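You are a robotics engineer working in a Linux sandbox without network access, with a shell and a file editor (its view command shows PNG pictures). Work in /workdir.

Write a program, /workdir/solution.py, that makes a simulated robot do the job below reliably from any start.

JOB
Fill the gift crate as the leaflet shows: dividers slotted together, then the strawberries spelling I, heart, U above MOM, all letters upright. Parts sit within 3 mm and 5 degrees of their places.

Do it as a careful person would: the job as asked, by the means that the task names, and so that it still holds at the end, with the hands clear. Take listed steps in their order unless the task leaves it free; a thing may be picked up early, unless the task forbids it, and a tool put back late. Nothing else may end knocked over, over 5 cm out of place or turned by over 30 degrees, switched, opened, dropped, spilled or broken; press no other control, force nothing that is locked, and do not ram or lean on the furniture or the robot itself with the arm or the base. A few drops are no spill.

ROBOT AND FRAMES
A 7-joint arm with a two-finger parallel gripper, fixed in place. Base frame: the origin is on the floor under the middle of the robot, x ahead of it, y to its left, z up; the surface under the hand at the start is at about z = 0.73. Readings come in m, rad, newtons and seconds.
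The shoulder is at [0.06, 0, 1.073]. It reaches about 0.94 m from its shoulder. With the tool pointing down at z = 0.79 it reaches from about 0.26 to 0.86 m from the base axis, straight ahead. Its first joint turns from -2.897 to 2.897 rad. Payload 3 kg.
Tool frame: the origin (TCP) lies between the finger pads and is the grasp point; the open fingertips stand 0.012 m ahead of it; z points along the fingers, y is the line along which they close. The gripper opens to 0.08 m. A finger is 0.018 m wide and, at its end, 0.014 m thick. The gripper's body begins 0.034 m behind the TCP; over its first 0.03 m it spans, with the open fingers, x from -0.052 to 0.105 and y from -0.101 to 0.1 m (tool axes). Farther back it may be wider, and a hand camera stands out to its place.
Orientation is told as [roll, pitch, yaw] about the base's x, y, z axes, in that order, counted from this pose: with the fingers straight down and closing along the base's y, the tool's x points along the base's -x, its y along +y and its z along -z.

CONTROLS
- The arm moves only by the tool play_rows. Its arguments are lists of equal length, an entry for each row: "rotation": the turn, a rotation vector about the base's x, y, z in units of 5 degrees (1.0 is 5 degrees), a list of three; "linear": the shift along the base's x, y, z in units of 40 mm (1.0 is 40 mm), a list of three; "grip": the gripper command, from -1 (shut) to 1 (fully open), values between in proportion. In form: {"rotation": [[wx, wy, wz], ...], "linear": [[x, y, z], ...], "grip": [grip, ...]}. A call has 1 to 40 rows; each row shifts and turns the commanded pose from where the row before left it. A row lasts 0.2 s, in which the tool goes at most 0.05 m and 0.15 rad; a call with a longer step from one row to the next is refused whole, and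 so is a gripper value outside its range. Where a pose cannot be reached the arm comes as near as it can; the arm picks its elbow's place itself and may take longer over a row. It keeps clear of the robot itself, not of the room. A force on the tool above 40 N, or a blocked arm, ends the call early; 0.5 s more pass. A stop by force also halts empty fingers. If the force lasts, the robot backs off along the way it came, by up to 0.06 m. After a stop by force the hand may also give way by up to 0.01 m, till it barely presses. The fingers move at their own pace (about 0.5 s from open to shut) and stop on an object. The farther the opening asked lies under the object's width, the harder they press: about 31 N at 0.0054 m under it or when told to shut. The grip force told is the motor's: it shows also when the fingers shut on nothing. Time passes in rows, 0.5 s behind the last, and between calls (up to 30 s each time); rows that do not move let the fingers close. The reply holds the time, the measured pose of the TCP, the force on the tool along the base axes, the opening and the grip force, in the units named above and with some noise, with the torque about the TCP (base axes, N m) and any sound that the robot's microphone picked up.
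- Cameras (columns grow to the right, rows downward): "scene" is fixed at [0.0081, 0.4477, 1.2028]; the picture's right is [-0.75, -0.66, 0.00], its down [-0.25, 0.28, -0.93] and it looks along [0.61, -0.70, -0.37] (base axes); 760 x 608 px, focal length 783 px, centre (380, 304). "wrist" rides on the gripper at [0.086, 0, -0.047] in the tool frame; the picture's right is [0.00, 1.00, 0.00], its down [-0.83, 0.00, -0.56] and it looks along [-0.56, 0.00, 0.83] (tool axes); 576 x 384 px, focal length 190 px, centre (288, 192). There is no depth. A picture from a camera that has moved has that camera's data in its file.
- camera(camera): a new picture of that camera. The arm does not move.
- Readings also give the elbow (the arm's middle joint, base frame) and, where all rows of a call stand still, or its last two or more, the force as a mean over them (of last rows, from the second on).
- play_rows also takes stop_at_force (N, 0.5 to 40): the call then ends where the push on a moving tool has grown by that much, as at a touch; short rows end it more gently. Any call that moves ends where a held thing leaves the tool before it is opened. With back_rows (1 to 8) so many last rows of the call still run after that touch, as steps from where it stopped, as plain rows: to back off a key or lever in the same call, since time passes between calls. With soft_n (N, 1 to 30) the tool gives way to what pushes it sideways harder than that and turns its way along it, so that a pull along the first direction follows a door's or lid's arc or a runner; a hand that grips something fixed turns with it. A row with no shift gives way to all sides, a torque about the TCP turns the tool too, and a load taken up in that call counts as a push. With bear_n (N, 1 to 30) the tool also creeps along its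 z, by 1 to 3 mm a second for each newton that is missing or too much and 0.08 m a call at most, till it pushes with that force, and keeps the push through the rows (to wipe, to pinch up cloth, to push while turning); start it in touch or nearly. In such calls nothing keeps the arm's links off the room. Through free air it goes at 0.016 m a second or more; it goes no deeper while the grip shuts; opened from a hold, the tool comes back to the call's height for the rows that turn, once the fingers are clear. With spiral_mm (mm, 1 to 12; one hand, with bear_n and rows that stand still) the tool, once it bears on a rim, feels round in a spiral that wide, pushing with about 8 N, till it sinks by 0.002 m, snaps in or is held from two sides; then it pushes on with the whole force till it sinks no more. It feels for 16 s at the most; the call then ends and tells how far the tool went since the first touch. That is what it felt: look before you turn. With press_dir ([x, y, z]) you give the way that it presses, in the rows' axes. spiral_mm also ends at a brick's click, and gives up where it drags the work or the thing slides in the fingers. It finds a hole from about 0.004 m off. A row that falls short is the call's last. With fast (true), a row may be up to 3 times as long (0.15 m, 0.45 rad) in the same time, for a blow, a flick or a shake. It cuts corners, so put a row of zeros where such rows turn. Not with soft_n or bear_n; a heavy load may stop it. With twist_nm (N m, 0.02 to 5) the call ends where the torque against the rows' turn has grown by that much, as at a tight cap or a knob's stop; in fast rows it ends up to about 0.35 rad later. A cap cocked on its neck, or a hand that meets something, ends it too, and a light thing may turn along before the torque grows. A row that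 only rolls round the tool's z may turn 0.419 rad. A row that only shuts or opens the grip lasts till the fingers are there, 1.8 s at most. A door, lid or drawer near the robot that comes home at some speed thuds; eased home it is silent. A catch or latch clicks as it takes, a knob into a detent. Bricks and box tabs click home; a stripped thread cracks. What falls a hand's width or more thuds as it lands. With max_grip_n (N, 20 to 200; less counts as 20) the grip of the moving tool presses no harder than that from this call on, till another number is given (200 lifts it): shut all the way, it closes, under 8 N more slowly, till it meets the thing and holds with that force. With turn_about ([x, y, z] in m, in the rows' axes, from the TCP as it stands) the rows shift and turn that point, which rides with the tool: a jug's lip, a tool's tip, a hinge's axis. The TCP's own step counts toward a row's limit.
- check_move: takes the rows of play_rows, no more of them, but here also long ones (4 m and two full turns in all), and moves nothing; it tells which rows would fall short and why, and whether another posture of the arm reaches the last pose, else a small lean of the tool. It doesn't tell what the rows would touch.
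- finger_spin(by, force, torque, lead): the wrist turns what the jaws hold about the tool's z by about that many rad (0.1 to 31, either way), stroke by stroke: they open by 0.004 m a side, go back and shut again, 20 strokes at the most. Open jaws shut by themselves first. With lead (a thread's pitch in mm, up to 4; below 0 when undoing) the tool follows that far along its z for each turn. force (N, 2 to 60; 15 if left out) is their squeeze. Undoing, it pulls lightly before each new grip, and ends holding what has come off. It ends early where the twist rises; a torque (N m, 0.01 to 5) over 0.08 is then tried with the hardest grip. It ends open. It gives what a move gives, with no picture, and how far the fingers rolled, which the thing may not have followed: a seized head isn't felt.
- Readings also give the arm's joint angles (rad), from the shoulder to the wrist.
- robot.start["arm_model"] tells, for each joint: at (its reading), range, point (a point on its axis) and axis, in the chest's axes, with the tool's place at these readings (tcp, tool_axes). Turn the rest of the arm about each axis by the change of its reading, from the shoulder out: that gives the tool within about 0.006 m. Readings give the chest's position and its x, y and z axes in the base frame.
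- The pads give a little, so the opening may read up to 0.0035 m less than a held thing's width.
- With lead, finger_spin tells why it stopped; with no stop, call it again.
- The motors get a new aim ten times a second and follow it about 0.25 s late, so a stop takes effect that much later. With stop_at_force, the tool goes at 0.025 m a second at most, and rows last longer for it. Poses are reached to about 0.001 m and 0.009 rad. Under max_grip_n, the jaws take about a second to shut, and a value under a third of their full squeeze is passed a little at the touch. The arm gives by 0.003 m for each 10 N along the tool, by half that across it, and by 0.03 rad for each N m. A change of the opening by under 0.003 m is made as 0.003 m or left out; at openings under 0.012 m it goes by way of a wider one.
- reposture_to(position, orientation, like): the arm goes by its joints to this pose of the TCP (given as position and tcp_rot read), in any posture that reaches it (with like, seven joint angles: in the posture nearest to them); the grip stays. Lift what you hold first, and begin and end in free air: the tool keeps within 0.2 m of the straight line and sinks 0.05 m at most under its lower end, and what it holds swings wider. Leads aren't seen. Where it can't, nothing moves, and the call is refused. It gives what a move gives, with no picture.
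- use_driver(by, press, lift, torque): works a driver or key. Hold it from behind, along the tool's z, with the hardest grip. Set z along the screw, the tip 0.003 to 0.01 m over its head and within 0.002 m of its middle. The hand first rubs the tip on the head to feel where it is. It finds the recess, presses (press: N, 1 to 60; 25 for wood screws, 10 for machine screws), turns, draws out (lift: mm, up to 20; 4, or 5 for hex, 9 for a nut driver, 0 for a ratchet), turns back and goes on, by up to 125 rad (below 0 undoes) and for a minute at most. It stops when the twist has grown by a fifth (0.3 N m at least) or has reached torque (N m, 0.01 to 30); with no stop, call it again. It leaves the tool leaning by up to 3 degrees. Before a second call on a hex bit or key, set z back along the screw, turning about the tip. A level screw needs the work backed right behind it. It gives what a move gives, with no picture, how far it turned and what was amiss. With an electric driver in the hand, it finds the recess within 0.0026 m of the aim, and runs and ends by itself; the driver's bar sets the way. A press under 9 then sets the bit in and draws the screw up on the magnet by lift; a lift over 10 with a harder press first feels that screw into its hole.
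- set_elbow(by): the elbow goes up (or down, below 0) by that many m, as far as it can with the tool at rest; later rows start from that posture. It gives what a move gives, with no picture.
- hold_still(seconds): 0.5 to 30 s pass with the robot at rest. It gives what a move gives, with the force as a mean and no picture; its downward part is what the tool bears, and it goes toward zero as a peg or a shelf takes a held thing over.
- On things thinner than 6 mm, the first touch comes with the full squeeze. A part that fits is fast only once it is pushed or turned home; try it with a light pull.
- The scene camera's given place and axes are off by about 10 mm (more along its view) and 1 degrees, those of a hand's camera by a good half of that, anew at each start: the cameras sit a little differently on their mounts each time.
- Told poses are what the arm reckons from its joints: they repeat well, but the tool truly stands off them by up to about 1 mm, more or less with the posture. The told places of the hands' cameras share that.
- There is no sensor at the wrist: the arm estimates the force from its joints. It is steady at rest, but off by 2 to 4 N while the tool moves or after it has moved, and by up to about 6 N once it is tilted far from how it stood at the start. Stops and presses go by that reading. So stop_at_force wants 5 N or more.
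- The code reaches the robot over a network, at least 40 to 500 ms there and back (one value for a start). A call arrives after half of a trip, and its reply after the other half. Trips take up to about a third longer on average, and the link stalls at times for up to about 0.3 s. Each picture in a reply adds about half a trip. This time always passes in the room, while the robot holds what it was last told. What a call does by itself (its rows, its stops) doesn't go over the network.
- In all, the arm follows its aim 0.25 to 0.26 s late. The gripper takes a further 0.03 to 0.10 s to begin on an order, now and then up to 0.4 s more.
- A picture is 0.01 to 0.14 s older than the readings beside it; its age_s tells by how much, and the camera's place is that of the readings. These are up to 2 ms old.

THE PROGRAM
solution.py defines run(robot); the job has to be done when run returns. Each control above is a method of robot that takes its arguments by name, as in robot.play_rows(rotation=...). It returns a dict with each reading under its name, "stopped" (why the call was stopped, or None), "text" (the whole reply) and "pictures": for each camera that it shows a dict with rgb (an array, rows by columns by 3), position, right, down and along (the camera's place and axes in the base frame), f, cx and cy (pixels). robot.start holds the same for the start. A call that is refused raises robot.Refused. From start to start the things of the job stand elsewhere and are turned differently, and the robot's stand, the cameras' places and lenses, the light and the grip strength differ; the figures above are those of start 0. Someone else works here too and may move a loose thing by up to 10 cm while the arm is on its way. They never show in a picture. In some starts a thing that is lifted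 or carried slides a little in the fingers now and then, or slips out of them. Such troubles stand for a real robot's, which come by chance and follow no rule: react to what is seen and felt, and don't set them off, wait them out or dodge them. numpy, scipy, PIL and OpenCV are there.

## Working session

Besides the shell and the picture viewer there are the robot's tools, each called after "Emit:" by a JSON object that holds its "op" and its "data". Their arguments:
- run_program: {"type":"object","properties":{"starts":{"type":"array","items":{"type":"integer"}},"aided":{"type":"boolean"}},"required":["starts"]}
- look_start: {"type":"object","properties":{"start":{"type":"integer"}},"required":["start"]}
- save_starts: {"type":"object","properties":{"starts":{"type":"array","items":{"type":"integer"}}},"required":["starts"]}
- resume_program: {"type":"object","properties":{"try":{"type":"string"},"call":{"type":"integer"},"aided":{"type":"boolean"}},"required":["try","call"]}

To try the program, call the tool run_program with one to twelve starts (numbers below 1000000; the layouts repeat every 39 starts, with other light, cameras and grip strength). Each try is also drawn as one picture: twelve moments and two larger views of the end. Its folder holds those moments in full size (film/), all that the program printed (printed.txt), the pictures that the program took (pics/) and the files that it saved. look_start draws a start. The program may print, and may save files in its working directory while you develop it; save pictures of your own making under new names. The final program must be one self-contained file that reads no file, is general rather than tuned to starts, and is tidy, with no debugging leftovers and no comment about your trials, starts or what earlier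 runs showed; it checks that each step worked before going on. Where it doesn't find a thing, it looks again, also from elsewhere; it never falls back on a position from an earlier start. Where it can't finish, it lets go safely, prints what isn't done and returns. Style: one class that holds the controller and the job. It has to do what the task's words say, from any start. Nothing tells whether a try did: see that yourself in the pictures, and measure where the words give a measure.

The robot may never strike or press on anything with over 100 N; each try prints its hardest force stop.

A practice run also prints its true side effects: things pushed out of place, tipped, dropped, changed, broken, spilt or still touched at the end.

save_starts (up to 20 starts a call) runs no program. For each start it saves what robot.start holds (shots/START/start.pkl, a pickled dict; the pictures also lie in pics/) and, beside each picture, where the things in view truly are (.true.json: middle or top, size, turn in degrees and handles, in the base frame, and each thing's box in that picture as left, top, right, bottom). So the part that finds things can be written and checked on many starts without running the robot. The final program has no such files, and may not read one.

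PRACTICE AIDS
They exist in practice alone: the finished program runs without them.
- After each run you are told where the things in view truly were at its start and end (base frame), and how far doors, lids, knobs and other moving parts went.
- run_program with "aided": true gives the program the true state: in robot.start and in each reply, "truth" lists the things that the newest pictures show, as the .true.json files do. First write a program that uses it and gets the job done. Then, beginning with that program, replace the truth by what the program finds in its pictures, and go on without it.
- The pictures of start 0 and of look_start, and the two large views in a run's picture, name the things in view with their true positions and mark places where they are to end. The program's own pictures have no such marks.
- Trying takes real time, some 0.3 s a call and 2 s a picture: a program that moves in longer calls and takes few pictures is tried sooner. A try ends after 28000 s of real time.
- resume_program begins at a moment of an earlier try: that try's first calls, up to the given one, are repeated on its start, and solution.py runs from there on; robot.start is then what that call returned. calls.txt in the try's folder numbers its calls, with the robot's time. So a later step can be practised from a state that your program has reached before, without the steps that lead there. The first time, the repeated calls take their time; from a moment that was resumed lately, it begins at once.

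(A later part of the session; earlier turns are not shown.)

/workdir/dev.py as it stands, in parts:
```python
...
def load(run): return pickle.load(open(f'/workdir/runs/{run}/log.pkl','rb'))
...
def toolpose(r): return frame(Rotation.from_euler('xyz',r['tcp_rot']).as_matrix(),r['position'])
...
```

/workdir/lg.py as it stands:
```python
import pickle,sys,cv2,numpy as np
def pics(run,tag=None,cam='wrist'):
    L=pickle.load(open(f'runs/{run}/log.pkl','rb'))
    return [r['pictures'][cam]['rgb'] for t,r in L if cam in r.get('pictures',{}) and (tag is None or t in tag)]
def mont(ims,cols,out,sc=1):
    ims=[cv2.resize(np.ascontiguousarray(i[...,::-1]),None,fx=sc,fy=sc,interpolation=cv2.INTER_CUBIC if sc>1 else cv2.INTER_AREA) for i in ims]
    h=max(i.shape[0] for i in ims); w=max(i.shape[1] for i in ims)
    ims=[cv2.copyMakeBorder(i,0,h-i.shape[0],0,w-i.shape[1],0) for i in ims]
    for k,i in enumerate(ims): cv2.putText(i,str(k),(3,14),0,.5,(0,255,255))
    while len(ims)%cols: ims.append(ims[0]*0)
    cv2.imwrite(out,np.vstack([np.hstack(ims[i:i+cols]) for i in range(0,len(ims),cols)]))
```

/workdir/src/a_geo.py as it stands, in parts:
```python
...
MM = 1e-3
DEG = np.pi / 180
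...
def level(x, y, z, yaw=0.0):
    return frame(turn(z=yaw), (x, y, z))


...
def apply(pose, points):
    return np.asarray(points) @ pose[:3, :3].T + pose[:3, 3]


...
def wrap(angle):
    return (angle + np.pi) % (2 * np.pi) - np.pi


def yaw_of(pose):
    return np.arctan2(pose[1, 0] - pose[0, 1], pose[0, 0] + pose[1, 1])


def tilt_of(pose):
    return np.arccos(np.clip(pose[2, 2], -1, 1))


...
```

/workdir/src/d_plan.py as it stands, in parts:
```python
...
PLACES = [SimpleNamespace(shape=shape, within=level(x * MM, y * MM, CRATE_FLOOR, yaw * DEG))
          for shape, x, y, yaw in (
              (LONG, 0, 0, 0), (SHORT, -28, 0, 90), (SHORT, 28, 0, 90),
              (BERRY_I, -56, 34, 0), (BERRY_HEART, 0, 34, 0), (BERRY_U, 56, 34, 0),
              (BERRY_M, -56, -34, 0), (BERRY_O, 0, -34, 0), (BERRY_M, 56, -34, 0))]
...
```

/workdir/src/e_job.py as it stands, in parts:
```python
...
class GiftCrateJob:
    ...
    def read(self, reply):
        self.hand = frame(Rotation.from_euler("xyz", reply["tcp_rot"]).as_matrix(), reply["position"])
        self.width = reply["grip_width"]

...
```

View /workdir/v/a.png

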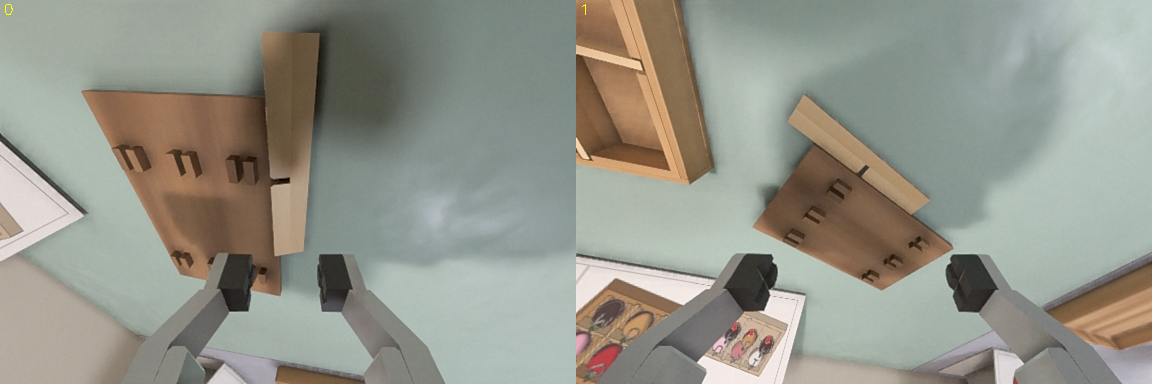

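```bash
cd /workdir; sed -n 1,45p src/a_geo.py; ls runs | tail -30; for r in runs/01[6-9]* runs/020*; do echo $r; grep -h ERR $r/printed.txt; done
```

```text
"""Fills the gift crate: three dividers, then the berries I, heart, U above M, O, M.

Things are found by fitting models of their edges to the hand camera's pictures. Poses are
4 x 4 matrices in the base frame; a thing's origin is the middle of its underside.
"""
from itertools import product
from types import SimpleNamespace

import cv2
import numpy as np
from numpy.linalg import inv, norm
from scipy.interpolate import CubicSpline
from scipy.ndimage import gaussian_filter
from scipy.spatial import cKDTree
from scipy.spatial.transform import Rotation

MM = 1e-3
DEG = np.pi / 180
TABLE_Z = 0.73
SHOULDER = np.array([0.06, 0.0, 1.073])
FINGERTIP = 12 * MM

CRATE_HALF = np.array([92, 76]) * MM
CRATE_INNER = np.array([82, 66]) * MM
CRATE_HEIGHT = 30 * MM
CRATE_FLOOR = 6 * MM
SLOT_X = 28 * MM
RACK_TOP = 8 * MM
RACK_PITCH = 40 * MM
DIVIDER_HEIGHT = 24 * MM
BERRY_AXIS = 19.5 * MM
BERRY_WIDEST = 8 * MM
SURE = 0.6


# ---------------------------------------------------------------- geometry

def turn(x=0.0, y=0.0, z=0.0):
    return cv2.Rodrigues(np.array([x, y, z], float))[0]


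def frame(rotation=None, position=(0, 0, 0)):
    pose = np.eye(4)
    pose[:3, 3] = position
    if rotation is not None:
010_start0
010_start1
010_start2
010_start3
011_start0
012_start0
013_start0
014_start0
015_start0
016_start0
017_start0
017_start12
017_start14
017_start16
017_start2
017_start21
017_start7
017_start9
018_start12
018_start16
018_start7
018_start9
019_start0
019_start1
019_start2
019_start3
020_start4
020_start5
020_start6
020_start8
runs/016_start0
ERR 83,197,2/-87 194,-31,2/3 194,25,2/3 -87,-240,-6/-23 5,-171,-6/-103 28,-244,-2/-84 29,-243,-2/119 99,-329,-2/92 25,-246,-2/-104
runs/017_start0
ERR -145,-205,2/-87 -202,37,2/3 -202,93,2/3 72,110,-6/-99 -68,93,-6/77 -202,166,-2/96 20,301,-2/-61 -162,387,-2/-88 -92,301,-2/-61
runs/017_start12
ERR -155,58,2/2t86 25,127,-6/52t68 25,183,-6/52t68 361,62,-2/19 166,50,-2/-15 102,146,-2/106 291,124,-2/10 318,222,-2/-44 179,124,-2/10
runs/017_start14
ERR -5,-18,0/8t89 -100,-17,-6/-3t19 -100,39,-6/-3t19 95,260,-2/100 33,160,-2/178 -108,126,-2/94 165,186,-6/120 -41,333,-2/108 53,186,-6/120
runs/017_start16
ERR 0,0,0/0 39,-31,24/4 39,25,24/4 203,-329,-2/-62 70,-305,-6/-55t2 103,-154,-2/-50 87,-172,-6/2 233,-204,-2/-36 -25,-172,-6/2
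runs/017_start2
ERR 0,0,0/0 90,15,2/-5t91 83,-9,-6/17t96 62,-357,-2/-76 -93,-177,-6/-11 29,-216,-2/-82 65,-139,-2/82 86,-287,-2/-68 -47,-139,-2/82
runs/017_start21
ERR 111,236,2/-73 213,-63,2/17 213,-7,2/17 177,-350,-2/-73 18,-253,-6/-3 138,-207,-2/-79 174,-211,-2/-82 201,-278,-2/-65 62,-211,-2/-82
runs/017_start7
ERR -104,15,-6/19t95 -36,58,24/58t90 -36,114,24/58t90 250,35,-6/148 117,84,-2/14 16,149,-2/43 231,192,-2/39 265,218,-2/-86 119,192,-2/39
runs/017_start9
ERR -18,-5,0/-2t90 1,-9,24/15 1,47,24/15 388,-53,-2/17 246,-65,-2/108 131,20,-2/11 304,-79,-6/-89 326,96,-2/25 192,-79,-6/-89
runs/018_start12
ERR 0,-0,0/0t1 1,-1,0/0 -0,-0,0/0 -5,4,-14/-172t116 112,3,-17/-103t125 46,62,-12/56t19 198,-4,-20/-2t116 54,13,-15/-48t134 86,-4,-20/-2t116
runs/018_start16
ERR 0,0,0/0 -1,-0,0/0 -0,0,0/0 148,-217,-2/-39 67,-304,-6/-54t1 82,-82,-24/-179t123 86,-176,-6/2 84,-67,-17/-50t70 -26,-176,-6/2
runs/018_start7
ERR -0,-1,0/0 -8,-0,2/2t10 -1,1,0/0t1 46,-6,-11/-177t113 125,66,-8/2t26 53,119,-2/29 105,67,-12/-26t70 60,-14,-21/64t120 29,43,24/22
runs/018_start9
ERR -0,-1,0/0 -0,-1,0/0 0,-0,0/0 103,-6,-14/29t77 176,-49,-2/75 109,9,-4/10t14 171,18,-6/3 211,56,-2/16 59,18,-6/3
runs/019_start0
ERR 1,-0,0/0 -192,-14,2/-1 -192,2,2/-1 187,112,-6/-103 47,102,-6/73 -83,180,-2/92 37,318,-2/72 -32,401,-2/-92 32,307,-2/-65
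runs/019_start1
ERR -0,-1,0/0 -1,-0,0/0 -3,55,24/0 202,95,-6/93 185,178,-6/33 -49,188,-2/75 128,211,-2/132 130,370,-2/-115 16,211,-2/132
runs/019_start2
ERR 1,-1,0/0 0,0,0/0 0,-0,0/0 -1,-0,0/0 -1,0,0/-3 -1,-1,0/-1 -1,-1,0/0 -1,-1,0/1 1,1,0/-1
runs/019_start3
ERR -1,-0,0/0t4 304,98,172/-45t8 328,54,2/30 180,-250,-2/-71 143,-103,-2/-142 136,-104,-2/-77 173,-113,-2/-80 203,-175,-2/-63 61,-113,-2/-80
runs/020_start4
ERR 0,-1,0/0 -0,-1,0/0 -1,-0,0/0 0,-1,0/0 2,-0,0/0 1,-1,0/0 2,-1,0/1 1,-0,0/0 1,-1,0/1
runs/020_start5
ERR 0,0,0/0 1,0,0/0 0,0,0/0 -1,-1,0/0 0,0,0/1 0,-0,0/-1 -0,0,0/1 1,-1,0/-1 -0,-0,0/1
runs/020_start6
ERR 0,-1,0/0 -1,1,0/0 -1,-0,0/0 -0,-0,0/0 2,-10,0/-56 146,-142,-2/-55 219,-173,-2/-58 266,-199,-2/-41 107,-173,-2/-58
runs/020_start8
ERR 1,-1,0/0 -1,0,0/0 -1,56,0/0 407,-55,-2/3 210,-49,-2/-112 174,50,-2/-3 339,26,-2/-6 366,91,-2/11 227,26,-2/-6
```

```bash
cd /workdir; grep -h -E "see_held.*berry|is_seated\(berry" runs/019*/trace.txt runs/020*/trace.txt | sed -E 's/^ *//; s/is_seated\(.*\) = /   -> /; s/see_held\(view\) = berry //; s/<[^>]*>//' | cut -c1-130 | head -70
```

```text
I q0.68 inhand [0.7, -6.7, -28.7, 2.3, -1.9, 0.5] TRUTH d[-0.8, -0.6, 0.8] tilt3 dyaw-1
   -> False off 2.1mm 1.8deg
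I q0.76 inhand [0.6, -7.1, -39.0, 1.1, -0.2, 1.1] TRUTH d[-0.7, 0.2, 0.5] tilt2 dyaw0
   -> True off 0.8mm 1.3deg
heart q0.66 inhand [-0.0, -6.1, -26.3, 3.9, 1.1, -0.1] TRUTH d[-0.6, -0.1, 1.7] tilt0 dyaw-1
   -> False off 2.8mm 0.7deg
heart q0.73 inhand [-0.8, -8.2, -40.0, 0.1, 3.9, 1.6] TRUTH d[1.4, -0.2, 0.4] tilt5 dyaw3
   -> True off 0.7mm 4.0deg
U q0.68 inhand [-0.5, -6.9, -27.5, 0.9, 1.8, 1.0] TRUTH d[-1.1, -0.3, 1.1] tilt0 dyaw-0
   -> True off 1.6mm 2.3deg
M q0.72 inhand [-0.0, -7.8, -26.6, 1.1, 0.5, 0.3] TRUTH d[-0.0, -0.6, -0.1] tilt1 dyaw-0
   -> True off 1.4mm 1.7deg
O q0.46 inhand [-0.8, -15.5, -27.2, -18.6, 7.1, 2.7] TRUTH d[0.8, 0.4, -0.8] tilt0 dyaw-6
   -> False off 1.3mm 5.1deg
O q0.58 inhand [0.6, -7.8, -39.8, -2.7, -0.5, -0.4] TRUTH d[-0.6, -0.1, -0.7] tilt1 dyaw-1
   -> True off 1.7mm 0.5deg
M q0.26 inhand [-0.8, -10.7, -29.9, -7.0, 1.2, 1.1] TRUTH d[0.3, 0.4, -0.5] tilt4 dyaw1
   -> True off 1.7mm 2.2deg
I q0.81 inhand [-0.7, -7.3, -27.5, 1.7, 0.6, 0.4] TRUTH d[0.6, 0.6, 0.1] tilt2 dyaw1
   -> False off 3.6mm 1.7deg rel [0.6, -3.5, 0.0, -1.7]
I q0.81 inhand [0.1, -6.4, -36.1, 2.1, -0.7, 0.7] TRUTH d[0.3, 0.6, -0.3] tilt0 dyaw0
   -> True off 1.3mm 0.8deg rel [-0.6, -1.1, 0.0, -0.8]
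heart q0.76 inhand [-0.7, -7.7, -26.6, 0.4, 1.1, -0.2] TRUTH d[-0.0, 0.5, 0.6] tilt1 dyaw0
   -> True off 1.2mm 0.7deg rel [0.9, -0.8, 0.0, -0.7]
U q0.76 inhand [-0.8, -7.2, -27.2, 1.2, 1.5, 0.0] TRUTH d[0.6, -0.2, 0.8] tilt1 dyaw-0
   -> True off 1.7mm 0.9deg rel [1.0, -1.4, 0.0, -0.9]
M q0.80 inhand [-0.4, -6.9, -27.5, 0.6, 0.4, 0.2] TRUTH d[0.5, 0.2, 0.2] tilt1 dyaw-0
   -> True off 1.2mm 0.4deg rel [0.7, -1.0, 0.0, 0.4]
O q0.76 inhand [-0.5, -7.4, -27.4, 0.9, 0.4, 0.4] TRUTH d[0.7, -0.3, -0.2] tilt1 dyaw0
   -> True off 0.6mm 0.8deg rel [0.2, -0.6, 0.0, -0.8]
M q0.84 inhand [-0.4, -6.6, -28.1, 0.9, 0.1, 0.2] TRUTH d[0.4, -0.1, 0.1] tilt0 dyaw-0
   -> True off 1.1mm 0.1deg rel [0.2, -1.1, 0.0, 0.1]
I q0.63 inhand [0.3, -7.0, -27.4, 1.1, -0.6, 0.6] TRUTH d[-0.5, -1.5, 0.2] tilt1 dyaw1
   -> True off 1.5mm 1.0deg rel [-0.3, -1.5, 0.0, -1.0]
heart q0.64 inhand [0.4, -7.6, -28.2, -0.4, -0.5, -0.5] TRUTH d[-0.2, -1.6, -0.0] tilt2 dyaw-0
   -> True off 1.2mm 0.1deg rel [1.1, -0.5, 0.0, -0.1]
U q0.69 inhand [-0.2, -7.9, -28.0, 0.7, 0.9, 0.9] TRUTH d[-0.2, -1.3, 1.4] tilt0 dyaw1
   -> True off 1.4mm 1.1deg rel [0.9, -1.2, 0.0, -1.1]
M q0.79 inhand [-0.0, -7.7, -28.2, 0.3, 0.2, -0.5] TRUTH d[0.4, -1.0, 0.3] tilt1 dyaw0
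   -> True off 0.6mm 0.5deg rel [-0.4, -0.4, 0.0, 0.5]
O q0.61 inhand [-0.0, -7.3, -27.3, 1.0, 0.6, 0.8] TRUTH d[0.5, -0.8, -0.1] tilt0 dyaw1
   -> False off 2.3mm 0.6deg rel [-0.7, -2.2, 0.0, -0.6]
O q0.42 inhand [-0.2, -6.6, -37.2, -0.2, 1.0, 1.6] TRUTH d[-0.2, -0.5, -0.2] tilt0 dyaw2
   -> True off 1.5mm 1.8deg rel [0.4, -1.5, 0.0, -1.8]
M q0.73 inhand [0.2, -7.7, -28.0, 0.3, -0.0, 0.1] TRUTH d[0.4, -1.2, 0.5] tilt1 dyaw0
   -> True off 0.9mm 0.1deg rel [-0.6, -0.7, 0.0, 0.1]
I q0.78 inhand [-0.2, -7.7, -28.5, 1.0, -0.4, 0.6] TRUTH d[0.0, -0.5, 0.7] tilt1 dyaw1
   -> True off 1.0mm 0.8deg rel [0.5, -0.8, 0.0, -0.8]
heart q0.69 inhand [-0.2, -5.9, -27.1, 3.2, 0.2, -1.6] TRUTH d[0.2, -0.2, 1.0] tilt0 dyaw-2
   -> False off 2.6mm 0.4deg rel [1.3, -2.2, 0.0, 0.4]
   -> False off 8.8mm 43.1deg rel [2.2, -8.5, 0.0, -43.1]
   -> False off 8.9mm 51.9deg rel [2.4, -8.5, 0.0, -51.9]
```

```bash
cd /workdir; cat > t20.py <<'E'
from dev import *
import sys,re
rows=[]
for run in sys.argv[1:]:
    L=load(run); lines=open(f'runs/{run}/trace.txt').read().split('\n')
    i=0
    while i<len(lines):
        m=re.match(r'\s*set_berry\((\d)\)',lines[i])
        if m:
            idx=int(m[1]); j=i; pic=last=None
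            while j<len(lines) and 'let_go' not in lines[j] and '!!' not in lines[j]:
                c=re.match(r'\s*#(\d+) (PIC)?',lines[j])
                if c and c[2]: pic=int(c[1])
                elif c: last=int(c[1])
                if 'see_held' in lines[j]: est=lines[j]
                j+=1
            if j<len(lines) and 'let_go' in lines[j]:
                r=L[[k for k,(t,_) in enumerate(L) if t not in('find','start')][pic-1]][1]; C=[x for t,x in L if t not in('find','start')]
                rel=C[last-1]; after=[x for x in C[last:] if x.get('truth') and 'state' in x][1]
                key=['','','','white','red','pink','brown','beige','brown'][idx]
                H0=toolpose(C[pic-2]); H1=toolpose(rel)
                def near(T,p): return min([t for t in T if t['name'].startswith(key)],key=lambda t:norm(np.array(t['centre'])-p))
                b0=near(r['truth'],H0[:3,3]); b1=near(after['truth'],H1[:3,3]); c=[t for t in after['truth'] if t['name']=='gift crate'][0]
                Cr=level(*c['centre'][:2],.73,c['yaw']*DEG); E=after['state']['crate']
                if abs(wrap(yaw_of(Cr)-yaw_of(E)))>1.5: Cr=Cr@level(0,0,0,np.pi)
                P=Cr@PLACES[idx].within@level(0,MM,19*MM)
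                inh=apply(inv(H0),b0['centre']); pr=apply(inv(P),apply(H1,inh)); ld=apply(inv(P),b1['centre'])
                ce=apply(inv(P),apply(E@PLACES[idx].within,[0,MM,19*MM]))
                sg=np.sign(wrap(yaw_of(H1)-yaw_of(Cr)))
                row=np.r_[inh*1e3*[sg,sg,1],pr*1e3,(ld-pr)[:2]*1e3,ld[:2]*1e3,ce[:2]*1e3,tilt_of(H1)/DEG,b0['tilt'],sg]
                rows.append(row); print(run[-6:],idx,row.round(1))
        i+=1
R=np.array(rows); D=R[R[:,2]>-12]; print('inhand xyz, release xyz, dropshift xy, land xy, crate err xy'); print(len(D),D.mean(0).round(1)); print(D.std(0).round(1))
E
python t20.py 019_start2 020_start4 020_start5 020_start6
```

```text
start2 3 [ -7.    0.3 -10.5  -0.1  -0.5  10.5   0.9  -2.    0.8  -2.5  -0.3  -0.5   2.9   3.    1. ]
start2 3 [ -7.2   0.3 -20.1  -0.9  -0.8   0.6  -0.4   0.4  -1.3  -0.4  -0.3  -0.4   0.9   2.    1. ]
start2 4 [-7.1  0.4 -9.1 -0.7 -0.1 12.5 -0.  -3.1 -0.7 -3.2 -0.3  0.3  4.2  0.   1. ]
start2 4 [ -6.2   0.2 -21.5  -0.4   0.5   0.4  -1.   -0.1  -1.4   0.4  -0.3  -0.1   4.    5.   -1. ]
start2 5 [-7.4  0.5 -9.5 -0.8 -0.4 10.1 -0.1 -0.7 -0.8 -1.1 -0.6  0.8  2.   0.   1. ]
start2 6 [-7.3  1.2 -7.3 -0.8 -0.6 11.4  0.2 -0.3 -0.6 -0.9  0.2 -0.5  1.   1.   1. ]
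start2 7 [-8.6  0.8 -8.3 -2.3 -1.4 14.   1.6  2.6 -0.7  1.2  0.4 -0.3 19.7  0.   1. ]
start2 7 [ -6.8   0.1 -20.1   0.1  -1.5   1.   -1.5   0.6  -1.4  -0.9   0.5   0.    3.    1.    1. ]
start2 8 [ -8.1   0.7 -10.7  -0.2  -1.1   8.5   1.4   2.2   1.3   1.2   0.5   0.4   7.    4.   -1. ]
start4 3 [-7.6  0.1 -8.8  1.  -1.1 11.   0.3 -2.   1.3 -3.2  0.2 -0.3  1.8  2.   1. ]
start4 3 [ -6.2  -0.2 -16.7   0.7   0.    2.7  -0.6  -1.3   0.   -1.3   0.1  -0.    2.2   0.    1. ]
start4 4 [-7.1  0.1 -8.3  0.1 -0.4 11.7  1.5  0.1  1.6 -0.3  0.1 -0.3  1.2  1.   1. ]
start4 5 [-7.1  0.9 -8.7 -0.7 -0.3 11.4  2.  -0.3  1.3 -0.6 -0.   0.3  1.9  1.   1. ]
start4 6 [-6.4 -0.2 -8.5  1.7 -0.6 10.4 -0.1 -0.3  1.6 -0.9  0.7  0.1  0.7  1.   1. ]
start4 7 [-7.4  0.9 -8.2  0.2  0.  11.3  1.  -0.2  1.2 -0.2  0.4  0.1  1.   1.   1. ]
start4 8 [-6.7  0.4 -9.3  0.7 -0.7  8.9  0.3  0.2  0.9 -0.5  0.4  0.2  0.8  0.   1. ]
start5 3 [-5.8 -0.  -8.8  0.2  0.1 10.6 -0.8 -1.  -0.6 -1.  -0.2 -0.6  1.6  1.   1. ]
start5 4 [-5.7  0.5 -9.  -0.9  0.5 10.2  1.3 -0.5  0.4  0.  -0.1 -0.6  0.5  2.   1. ]
start5 5 [ -6.4  -0.  -10.5  -0.    0.3   9.3   0.4  -0.3   0.4  -0.    0.1  -0.5   1.4   0.    1. ]
start5 6 [-6.5  1.1 -9.5 -1.3  0.   8.8  0.9 -0.  -0.4  0.   0.1 -0.3  0.7  1.   1. ]
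start5 7 [-6.8  0.7 -8.2 -1.  -0.9 10.3  0.6 -0.2 -0.4 -1.   0.1 -0.5  1.3  0.   1. ]
start5 7 [ -5.6   0.  -18.1   0.2  -0.7   1.6   0.4  -0.3   0.6  -1.    0.3  -0.2   1.    0.    1. ]
start5 8 [-6.3  0.9 -9.6 -1.4  0.2  9.3  1.  -0.2 -0.4 -0.   0.  -0.1  0.5  1.   1. ]
start6 3 [-7.   0.4 -9.9  0.7  0.6  9.4 -0.1 -0.7  0.6 -0.1  0.6  0.5  1.2  1.   1. ]
start6 4 [-6.1  0.1 -9.   1.1  0.7 10.5  0.2 -2.5  1.3 -1.8  0.7  0.6  3.1  0.   1. ]
inhand xyz, release xyz, dropshift xy, land xy, crate err xy
20 [-6.9  0.5 -9.1 -0.2 -0.3 10.5  0.6 -0.5  0.4 -0.7  0.1 -0.1  2.7  1.   0.9]
[0.7 0.4 0.9 1.  0.6 1.3 0.7 1.3 0.9 1.2 0.3 0.4 4.2 1.  0.4]
```

```bash
cd /workdir; cat src/c_vision.py
```

```text
# ---------------------------------------------------------------- pictures

def make_view(picture, mount=np.eye(4)):
    """A picture with its camera; mount is the camera's true pose within its told one."""
    axes = np.array([picture[key] for key in ("right", "down", "along")], float).T
    told = frame(Rotation.from_matrix(axes).as_matrix(), picture["position"])
    image = np.asarray(picture["rgb"], np.float32)
    logs = np.log(cv2.GaussianBlur(image, (0, 0), 0.7) + 10)
    chroma = logs[..., ::2] - logs[..., 1:2]
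    green = (chroma.max(2) < -0.01) & (logs[..., 1] > 4)
    table = np.median(logs[green], axis=0) if green.sum() > 500 else np.median(logs, axis=(0, 1))
    return SimpleNamespace(
        image=image, light=logs.mean(2) - table.mean(), chroma=chroma - (table[::2] - table[1]),
        told=told, pose=told @ mount, focal=float(picture["f"]), screens=[], slopes={},
        centre=np.array([picture["cx"], picture["cy"]]) - 0.5, size=np.array(image.shape[1::-1]))


def screened(view, things):
    """The same view, in which these things are known to hide what lies behind them."""
    screens = view.screens + [(each.pose, each.shape.boxes) for each in things]
    return SimpleNamespace(**{**vars(view), "screens": screens})


def project(view, points):
    """Pixels of points given in the camera's frame."""
    return points[..., :2] / np.maximum(points[..., 2:], 1e-3) * view.focal + view.centre


def sample(image, pixels, how=cv2.INTER_LINEAR):
    grid = pixels.reshape(len(pixels), -1, 2).astype(np.float32)
    return cv2.remap(image, grid, None, how).reshape(pixels.shape[:-1] + image.shape[2:])


def in_sight(view, pose, points):
    """Which of a thing's points are in the picture and behind none of the view's screens."""
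    local = apply(inv(view.pose) @ pose, points)
    pixels = project(view, local)
    seen = (local[:, 2] > 0.02) & (pixels > 4).all(1) & (pixels < view.size - 5).all(1)
    for place, boxes in view.screens:
        back = inv(place)
        seen &= ~blocked(apply(back @ pose, points), (back @ view.pose)[:3, 3], boxes)
    return seen


def berry_edges(shape, camera):
    """The egg's outline, the cup's rim and foot, and both flanks of the letter's strokes, as this
    camera sees them."""
    local = apply(camera, shape.body)
    hull = cv2.convexHull((local[:, :2] / local[:, 2:]).astype(np.float32), returnPoints=False)
    ring = shape.body[hull[:, 0]]
    ring = np.vstack([ring, ring[:1]])
    eye = inv(camera)[:3, 3]
    run = np.r_[0, np.cumsum(norm(np.diff(unit(ring - eye), axis=0), axis=1))]
    even = np.linspace(0, run[-1], 64, endpoint=False)
    rings = [np.stack([np.interp(even, run, ring[:, k]) for k in range(3)], -1),
             oval(CUP_RIM, CUP_HEIGHT, 44), oval(CUP_FOOT, 0, 32)]
    outline = np.vstack(rings)
    ahead = np.vstack([unit(np.roll(each, -1, 0) - np.roll(each, 1, 0)) for each in rings])
    bare = ~behind_berry(outline, unit(eye - outline)) & (outline[:, 1] < 18.5 * MM)
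    bare[:64] &= rings[0][:, 2] > CUP_HEIGHT
    bare[-32:] &= eye[2] < 0
    sight = unit(shape.points - eye)
    facing = (sight * shape.normals).sum(1) < -0.3
    stroke, direction = shape.points[facing], shape.directions[facing]
    aside = 1.2 * MM * unit(np.cross(direction, sight[facing]))
    points = np.vstack([outline[bare], stroke + aside, stroke - aside])
    directions = np.vstack([ahead[bare], direction, -direction])
    signs = np.r_[np.zeros(bare.sum()), np.full(2 * len(stroke), -shape.letter_sign)]
    free = norm(points[:, None] - shape.points, axis=2).min(1) > 1.1 * MM
    return points[free], directions[free], signs[free]


def visible_edges(view, shape, pose):
    """Edge points of a thing with their pixels, normals and the sign of the step in brightness
    along the normal (0 where either may be)."""
    camera = inv(view.pose) @ pose
    if shape.body is None:
        own = ~blocked(shape.points, inv(camera)[:3, 3], shape.boxes)
        points, directions, signs = shape.points[own], shape.directions[own], np.zeros(own.sum())
    else:
        points, directions, signs = berry_edges(shape, camera)
    pixels = project(view, apply(camera, points))
    ahead = project(view, apply(camera, points + MM * directions)) - pixels
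    scale = view.focal * MM / np.maximum(apply(camera, points)[:, 2], 1e-3)
    seen = in_sight(view, pose, points) & (norm(ahead, axis=1) > 0.15 * scale)
    return points[seen], pixels[seen], unit(ahead[seen, ::-1] * [1, -1]), signs[seen]


def match_edges(view, shape, pose, reach):
    """Looks for the picture's edges within reach (pixels) of the model's."""
    points, pixels, normals, signs = visible_edges(view, shape, pose)
    if not len(points):
        return SimpleNamespace(points=points, pixels=pixels, normals=normals, signs=signs,
                               offsets=signs, weights=signs)
    steps = np.arange(-reach - 1, reach + 1.01, 0.5)
    tangents = normals[:, ::-1] * [1, -1]
    grid = (pixels[:, None, None] + steps[:, None, None] * normals[:, None, None]
            + np.array([[-1], [0], [1]]) * tangents[:, None, None])
    colours = sample(view.image, grid, cv2.INTER_CUBIC).mean(2)
    change = colours[:, 2:] - colours[:, :-2]
    strength = np.where(signs[:, None] == 0, norm(change, axis=2), signs[:, None] * change.sum(2) / 1.7)
    before, here, after = strength[:, :-2], strength[:, 1:-1], strength[:, 2:]
    steps = steps[2:-2]
    merit = np.where((here > before) & (here >= after), here, 0) / (1 + (steps / (0.6 * reach)) ** 2)
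    best = np.arange(len(points)), merit.argmax(1)
    bend = np.minimum(before[best] - 2 * here[best] + after[best], -1e-6)
    offsets = steps[best[1]] + np.clip(0.25 * (before[best] - after[best]) / bend, -0.5, 0.5)
    weights = np.clip((here[best] - 4) / 8, 0, 1) * (merit[best] > 0)
    return SimpleNamespace(points=points, pixels=pixels + offsets[:, None] * normals,
                           normals=normals, signs=signs, offsets=offsets, weights=weights)


def edge_equations(view, match, camera, softness):
    """Misfits of matched edges, their robust weights, and how they change with a twist of the
    thing and with a twist of the camera."""
    local = apply(camera, match.points)
    misfit = ((project(view, local) - match.pixels) * match.normals).sum(1)
    pull = np.c_[match.normals, -(match.normals * local[:, :2]).sum(1) / local[:, 2]]
    pull *= view.focal / local[:, 2:]
    own = pull @ camera[:3, :3]
    weights = match.weights / (1 + (misfit / softness) ** 2)
    return misfit, weights, np.c_[own, np.cross(match.points, own)], -np.c_[pull, np.cross(local, pull)]


def fit(views, shape, pose, freedom, reaches=(4, 3, 2, 2), prior=None):
    """Refines a pose on the edges in the views. Freedom tells how far (mm, degrees, in the
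    thing's axes) it is expected to lie from the prior pose. The quality is the share of the
    model's edges that the pictures bear out."""
    prior = pose if prior is None else prior
    stiffness = np.diag(1 / (np.array(freedom) * [MM, MM, MM, DEG, DEG, DEG]) ** 2)
    for reach in reaches:
        matches = [match_edges(view, shape, pose, reach) for view in views]
        for _ in range(4):
            normal, drive = stiffness.copy(), -stiffness @ to_twist(inv(prior) @ pose)
            for view, match in zip(views, matches):
                misfit, weights, slope, _ = edge_equations(view, match, inv(view.pose) @ pose, reach / 4)
                normal += slope.T @ (slope * weights[:, None])
                drive -= slope.T @ (misfit * weights)
            pose = pose @ from_twist(np.linalg.solve(normal, drive))
    matches = [match_edges(view, shape, pose, 2) for view in views]
    good = np.concatenate([m.weights * (np.abs(m.offsets) < 0.9) for m in matches])
    letter = np.concatenate([m.signs != 0 for m in matches])
    points = np.vstack([m.points for m in matches])
    return SimpleNamespace(shape=shape, pose=pose, sure=True, matches=matches, points=points, good=good,
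                           quality=good.sum() / max(len(good), 30),
                           letter=good[letter].sum() / max(letter.sum(), 10))


def slope_images(view, blur):
    """Slopes of the brightness and of the colour, as a vector and as a tensor, kept below one."""
    if blur not in view.slopes:
        smooth = cv2.GaussianBlur(np.dstack([view.light, view.chroma]), (0, 0), blur)
        gx, gy = (cv2.Sobel(smooth, cv2.CV_32F, *order) * blur / 8 for order in ((1, 0), (0, 1)))
        xx, xy, yy = (gx * gx).sum(2), (gx * gy).sum(2), (gy * gy).sum(2)
        size = xx + yy + 0.04 ** 2
        view.slopes[blur] = (np.dstack([gx[..., 0], gy[..., 0]]) / np.sqrt(size)[..., None],
                             np.dstack([xx - yy, 2 * xy]) / size[..., None])
    return view.slopes[blur]


def level_grid(radius, step):
    line = np.arange(-(radius // step), radius // step + 1) * step
    return np.array([(x, y, 0) for x in line for y in line if np.hypot(x, y) <= radius])


def search(view, shape, poses, radius, keep=1):
    """Shifts each pose over a level grid and returns those whose edges agree best."""
    distance = max((inv(view.pose) @ poses[0])[2, 3], 0.05)
    step = max(1.2 * distance / view.focal, radius / 12)
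    vector, tensor = slope_images(view, 1.0 if step < 2 * distance / view.focal else 2.0)
    shifts, ranked = level_grid(radius, step), []
    for pose in poses:
        points, _, normals, signs = visible_edges(view, shape, pose)
        if len(points) < 20:
            continue
        every = slice(None, None, 1 + len(points) // 150)
        points, (nx, ny), signs = points[every], normals[every].T, signs[every]
        pixels = project(view, apply(inv(view.pose) @ pose, points) + (shifts @ view.pose[:3, :3])[:, None])
        merit = (sample(tensor, pixels) * np.c_[nx * nx - ny * ny, 2 * nx * ny]).sum(2)
        if signs.any():
            merit = np.where(signs == 0, merit, signs * (sample(vector, pixels) * np.c_[nx, ny]).sum(2))
        merit = merit.sum(1) / (len(points) + 10)
        ranked.append((merit.max(), frame(None, shifts[merit.argmax()]) @ pose))
    return [pose for _, pose in sorted(ranked, key=lambda entry: -entry[0])[:keep]]


def from_above(view, image, z, step):
    """The image laid on the level plane at z within the arm's reach, and each cell's place."""
    x, y = np.meshgrid(np.arange(0.0, 1.05, step), np.arange(-0.95, 0.95, step), indexing="ij")
    places = np.dstack([x, y, 0 * x + z])
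    local = apply(inv(view.pose), places)
    pixels = np.where(local[..., 2:] > 0.02, project(view, local), -9)
    return sample(image, pixels), places


def disc_mean(image, radius):
    x, y = np.mgrid[-int(radius):int(radius) + 1, -int(radius):int(radius) + 1]
    disc = (np.hypot(x, y) <= radius).astype(np.float32)
    return cv2.filter2D(image, -1, disc / disc.sum())


def peaks(view, merit, places, least, spacing, count):
    """The places of the highest peaks that are in sight and about within the arm's reach."""
    high = (merit > least) & (norm(places[..., :2] - SHOULDER[:2], axis=2) < 0.97)
    places = places[high][np.argsort(-merit[high])]
    places, found = places[in_sight(view, np.eye(4), places)], []
    while len(found) < count and len(places):
        found.append(places[0])
        places = places[norm(places - places[0], axis=1) > spacing]
    return found


def woodness(view):
    return np.clip((view.chroma[..., 0] - view.chroma[..., 1] - 0.25) / 0.15, 0, 1)


def greenness(view):
    return np.clip((0.11 - view.chroma[..., 0]) / 0.05, 0, 1) * (view.chroma[..., 1] > -0.12)


def best_of(fits):
    return max(filter(None, fits), key=lambda found: found.quality, default=None)


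def distinct(fits, spacing):
    """The fits from best to worst, without those that lie on a better one."""
    kept = []
    for found in sorted(fits, key=lambda each: -each.quality):
        if all(apart(found.pose, other.pose) > spacing for other in kept):
            kept.append(found)
    return kept


def find_crate_near(view, pose, radius, calibrated=True):
    """Before the camera is calibrated, the crate may also seem to stand too high or too low."""
    heights = [0] if calibrated else np.arange(-20, 21, 4) * MM
    freedom = (30, 30, 0.5, 0.1, 0.1, 20) if calibrated else (30, 30, 10, 2, 2, 20)
    poses = [pose @ level(0, 0, z, yaw * DEG) for z in heights for yaw in (-2, 0, 2)]
    return best_of(fit([view], CRATE, start, freedom, (5, 3, 2, 2))
                   for start in search(view, CRATE, poses, radius, keep=1 if calibrated else 6))


def find_crate(view, calibrated=True):
    wood, places = from_above(view, woodness(view), TABLE_Z + CRATE_HEIGHT / 2, 5 * MM)
    fits = []
    for x, y, _ in peaks(view, disc_mean(wood, 14) - 0.5 * disc_mean(wood, 30), places, 0.3, 0.07, 5):
        poses = [level(x, y, TABLE_Z, yaw) for yaw in np.arange(0, 180, 4) * DEG]
        fits += [find_crate_near(view, start, 15 * MM, calibrated)
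                 for start in search(view, CRATE, poses, 30 * MM, keep=2)]
        if fits and fits[-1] and best_of(fits).quality > 0.85:
            break
    return best_of(fits)


def find_leaflet(view, near):
    """The leaflet's front edge has paper behind it, and bare table before it and at its ends."""
    along = np.linspace(-0.2, 0.2, 41)
    paper = [(x, 6 * MM, 10 * MM) for x in along]
    bare = [(x, -8 * MM, 0) for x in along] + [(x, y * MM, 0) for x in (-0.23, 0.23) for y in range(0, 30, 4)]
    paper += [(x, y * MM, 1.77 * y * MM) for x in (-0.204, 0.204) for y in range(8, 100, 8)]
    green = greenness(view)
    white = (1 - green) * (1 - woodness(view)) * (view.light > -0.15)
    shifts, best = level_grid(0.2, 6 * MM), (0.55, None)
    for yaw in np.arange(-44, 45, 2) * DEG:
        pose = level(*near[:2], TABLE_Z, azimuth(near) - np.pi / 2 + yaw)
        merit = sum(sample(image, project(view, apply(inv(view.pose), apply(pose, points) + shifts[:, None]))).mean(1)
                    for image, points in ((white - green, paper), (green - white, bare))) / 2
        if merit.max() > best[0]:
            best = merit.max(), frame(None, shifts[merit.argmax()]) @ pose
    return best[1]


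def find_divider_near(view, pose, radius):
    """An upright divider that stands about at this pose; its length tells which kind it is."""
    fits = {}
    for shape in (LONG, SHORT):
        for start in search(view, shape, [pose @ level(0, 0, 0, yaw * DEG) for yaw in (-2, 0, 2)], radius):
            fits[shape.name] = fit([view], shape, start, (10, 10, 0.5, 0.5, 0.3, 5), (3, 2, 2))
    found = fits.get(LONG.name)
    if found:
        ends = [found.good[side * found.points[:, 0] > SHORT.length / 2 + 3 * MM] for side in (1, -1)]
        if min(end.mean() if len(end) else 1 for end in ends) < 0.55:
            found = fits.get(SHORT.name)
    if not found or found.quality < 0.7:
        return None
    top = [(x, 0, DIVIDER_HEIGHT - MM) for x in np.linspace(-0.45, 0.45, 15) * found.shape.length]
    chroma = sample(view.chroma, project(view, apply(inv(view.pose) @ found.pose, top)))
    return found if np.median(chroma[:, 0]) < SLAT_COLOUR[0] + 0.1 else None


def rack_slots(rack):
    return [thing(LONG, rack @ level(0, k * RACK_PITCH, RACK_TOP)) for k in (-1, 0, 1)]


def find_rack(view, crate):
    wood, places = from_above(view, woodness(view), TABLE_Z + RACK_TOP, 5 * MM)
    wood *= (np.abs(apply(inv(crate), places)[..., :2]) > CRATE_HALF + 15 * MM).any(2)
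    fits = []
    for x, y, _ in peaks(view, disc_mean(wood, 11) - 0.5 * disc_mean(wood, 26), places, 0.2, 0.06, 4):
        poses = [level(x, y, TABLE_Z, yaw) for yaw in np.arange(0, 180, 3) * DEG]
        fits += [fit([screened(view, rack_slots(start))], RACK, start, (30, 30, 0.5, 0.1, 0.1, 20), (5, 3, 2, 2))
                 for start in search(view, RACK, poses, 45 * MM, keep=3)]
    return best_of(fits)


def colour_misfit(shape, chroma, light):
    """Squared distance from a berry's colour, in units of its usual spread."""
    spread = 0.045 + 0.09 * np.abs(shape.colour[:2])
    return (((chroma - shape.colour[:2]) / spread) ** 2).sum(-1) + ((light - shape.colour[2]) / 0.4) ** 2


def likeness(view, shape, pose):
    """How well the picture shows the berry's letter on its coat, from 0 to 1."""
    camera = inv(view.pose) @ pose
    pixels = []
    for points, normals in ((shape.coat, shape.coat_normals), (shape.points, shape.normals)):
        facing = (unit(inv(camera)[:3, 3] - points) * normals).sum(1) > 0.35
        pixels.append(project(view, apply(camera, points[facing & in_sight(view, pose, points)])))
    if min(map(len, pixels)) < 8:
        return 0.0
    coat, letter = (sample(view.light, each) for each in pixels)
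    own = colour_misfit(shape, sample(view.chroma, pixels[0]), coat) < 14
    even = own & (np.abs(coat - np.median(coat)) < 0.45)
    contrast = np.clip(shape.letter_sign * (letter - coat[:, None]) / 0.25, -1, 1).mean()
    return max(contrast, 0) * min(1, even.mean() / 0.9)


def fit_berry(view, shape, pose, freedom=(8, 8, 3, 2, 2, 15), prior=None):
    found = fit([view], shape, pose, freedom, (3, 2, 2, 2), prior)
    found.quality *= likeness(view, shape, found.pose)
    return found


def find_berry_near(view, shape, place, radius):
    """An upright berry near this place, whichever way it is turned."""
    poses = [level(*place, yaw) for yaw in np.arange(0, 360, 10) * DEG]
    starts = [search(view, shape, poses[k:k + 6], radius) for k in range(0, 36, 6)]
    return best_of(fit_berry(view, shape, start[0]) for start in starts if start)


def roundness(view, z, step):
    """For each level place, how much of a berry-sized ring of edges lies around it."""
    colours, _ = from_above(view, np.dstack([view.light, 2 * view.chroma]), z, step)
    gx, gy = (cv2.Sobel(colours, cv2.CV_32F, *order) / 8 for order in ((1, 0), (0, 1)))
    xx, xy, yy = (gx * gx).sum(2), (gx * gy).sum(2), (gy * gy).sum(2)
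    size = xx + yy + 0.05 ** 2
    y, x = np.mgrid[-12:13, -12:13]
    ring = np.exp(-((np.hypot(x, y) * step - 21 * MM) / (5 * MM)) ** 2)
    angle = 2 * np.arctan2(y, x)
    return (cv2.filter2D((xx - yy) / size, -1, ring * np.cos(angle))
            + cv2.filter2D(2 * xy / size, -1, ring * np.sin(angle))) / ring.sum()


def find_berries(view, wanted):
    """The likeliest upright berries in the view, no more of each kind than are wanted."""
    z, step, berries = TABLE_Z + 2 * MM, 2.5 * MM, []
    rings = np.clip(roundness(view, z + BERRY_AXIS, step), 0, 0.4)
    for shape in BERRIES:
        count, fits = sum(each is shape for each in wanted), []
        likely = np.exp(-colour_misfit(shape, view.chroma, view.light) / 6).astype(np.float32)
        likely, places = from_above(view, likely, z + BERRY_AXIS, step)
        for x, y, _ in peaks(view, disc_mean(likely, 5.5) * rings, places, 0.03, 0.03, 6):
            if sum(found.quality > SURE for found in fits) >= count:
                break
            found = find_berry_near(view, shape, (x, y, z), 14 * MM)
            fits = distinct(fits + [found] * bool(found and found.quality > 0.3), 20 * MM)
        berries += fits[:count]
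    return distinct(berries, 20 * MM)


def solve_mount(views, matches, crate):
    """The camera's mount and the crate's pose that explain all views of the crate at once, with
    the worst view's misfit in pixels."""
    mount, start = np.eye(4), level(*crate[:2, 3], TABLE_Z, yaw_of(crate))
    stiffness = np.diag(1 / (np.array([6, 6, 6, 1, 1, 1, 50, 50, 0.3, 0.1, 0.1, 20])
                             * np.tile([MM, MM, MM, DEG, DEG, DEG], 2)) ** 2)
    for softness in (30, 10, 3, 1, 1, 0.5, 0.5, 0.5):
        normal, worst = stiffness.copy(), 0.0
        drive = -stiffness @ np.r_[to_twist(mount), to_twist(inv(start) @ crate)]
        for view, match in zip(views, matches):
            misfit, weights, own, camera = edge_equations(view, match, inv(view.told @ mount) @ crate, softness)
            slope = np.c_[camera, own]
            normal += slope.T @ (slope * weights[:, None])
            drive -= slope.T @ (misfit * weights)
            worst = max(worst, np.percentile(np.abs(misfit[match.weights > 0.5]), 70))
        step = np.linalg.solve(normal, drive)
        mount, crate = mount @ from_twist(step[:6]), crate @ from_twist(step[6:])
    return mount, crate, worst
```

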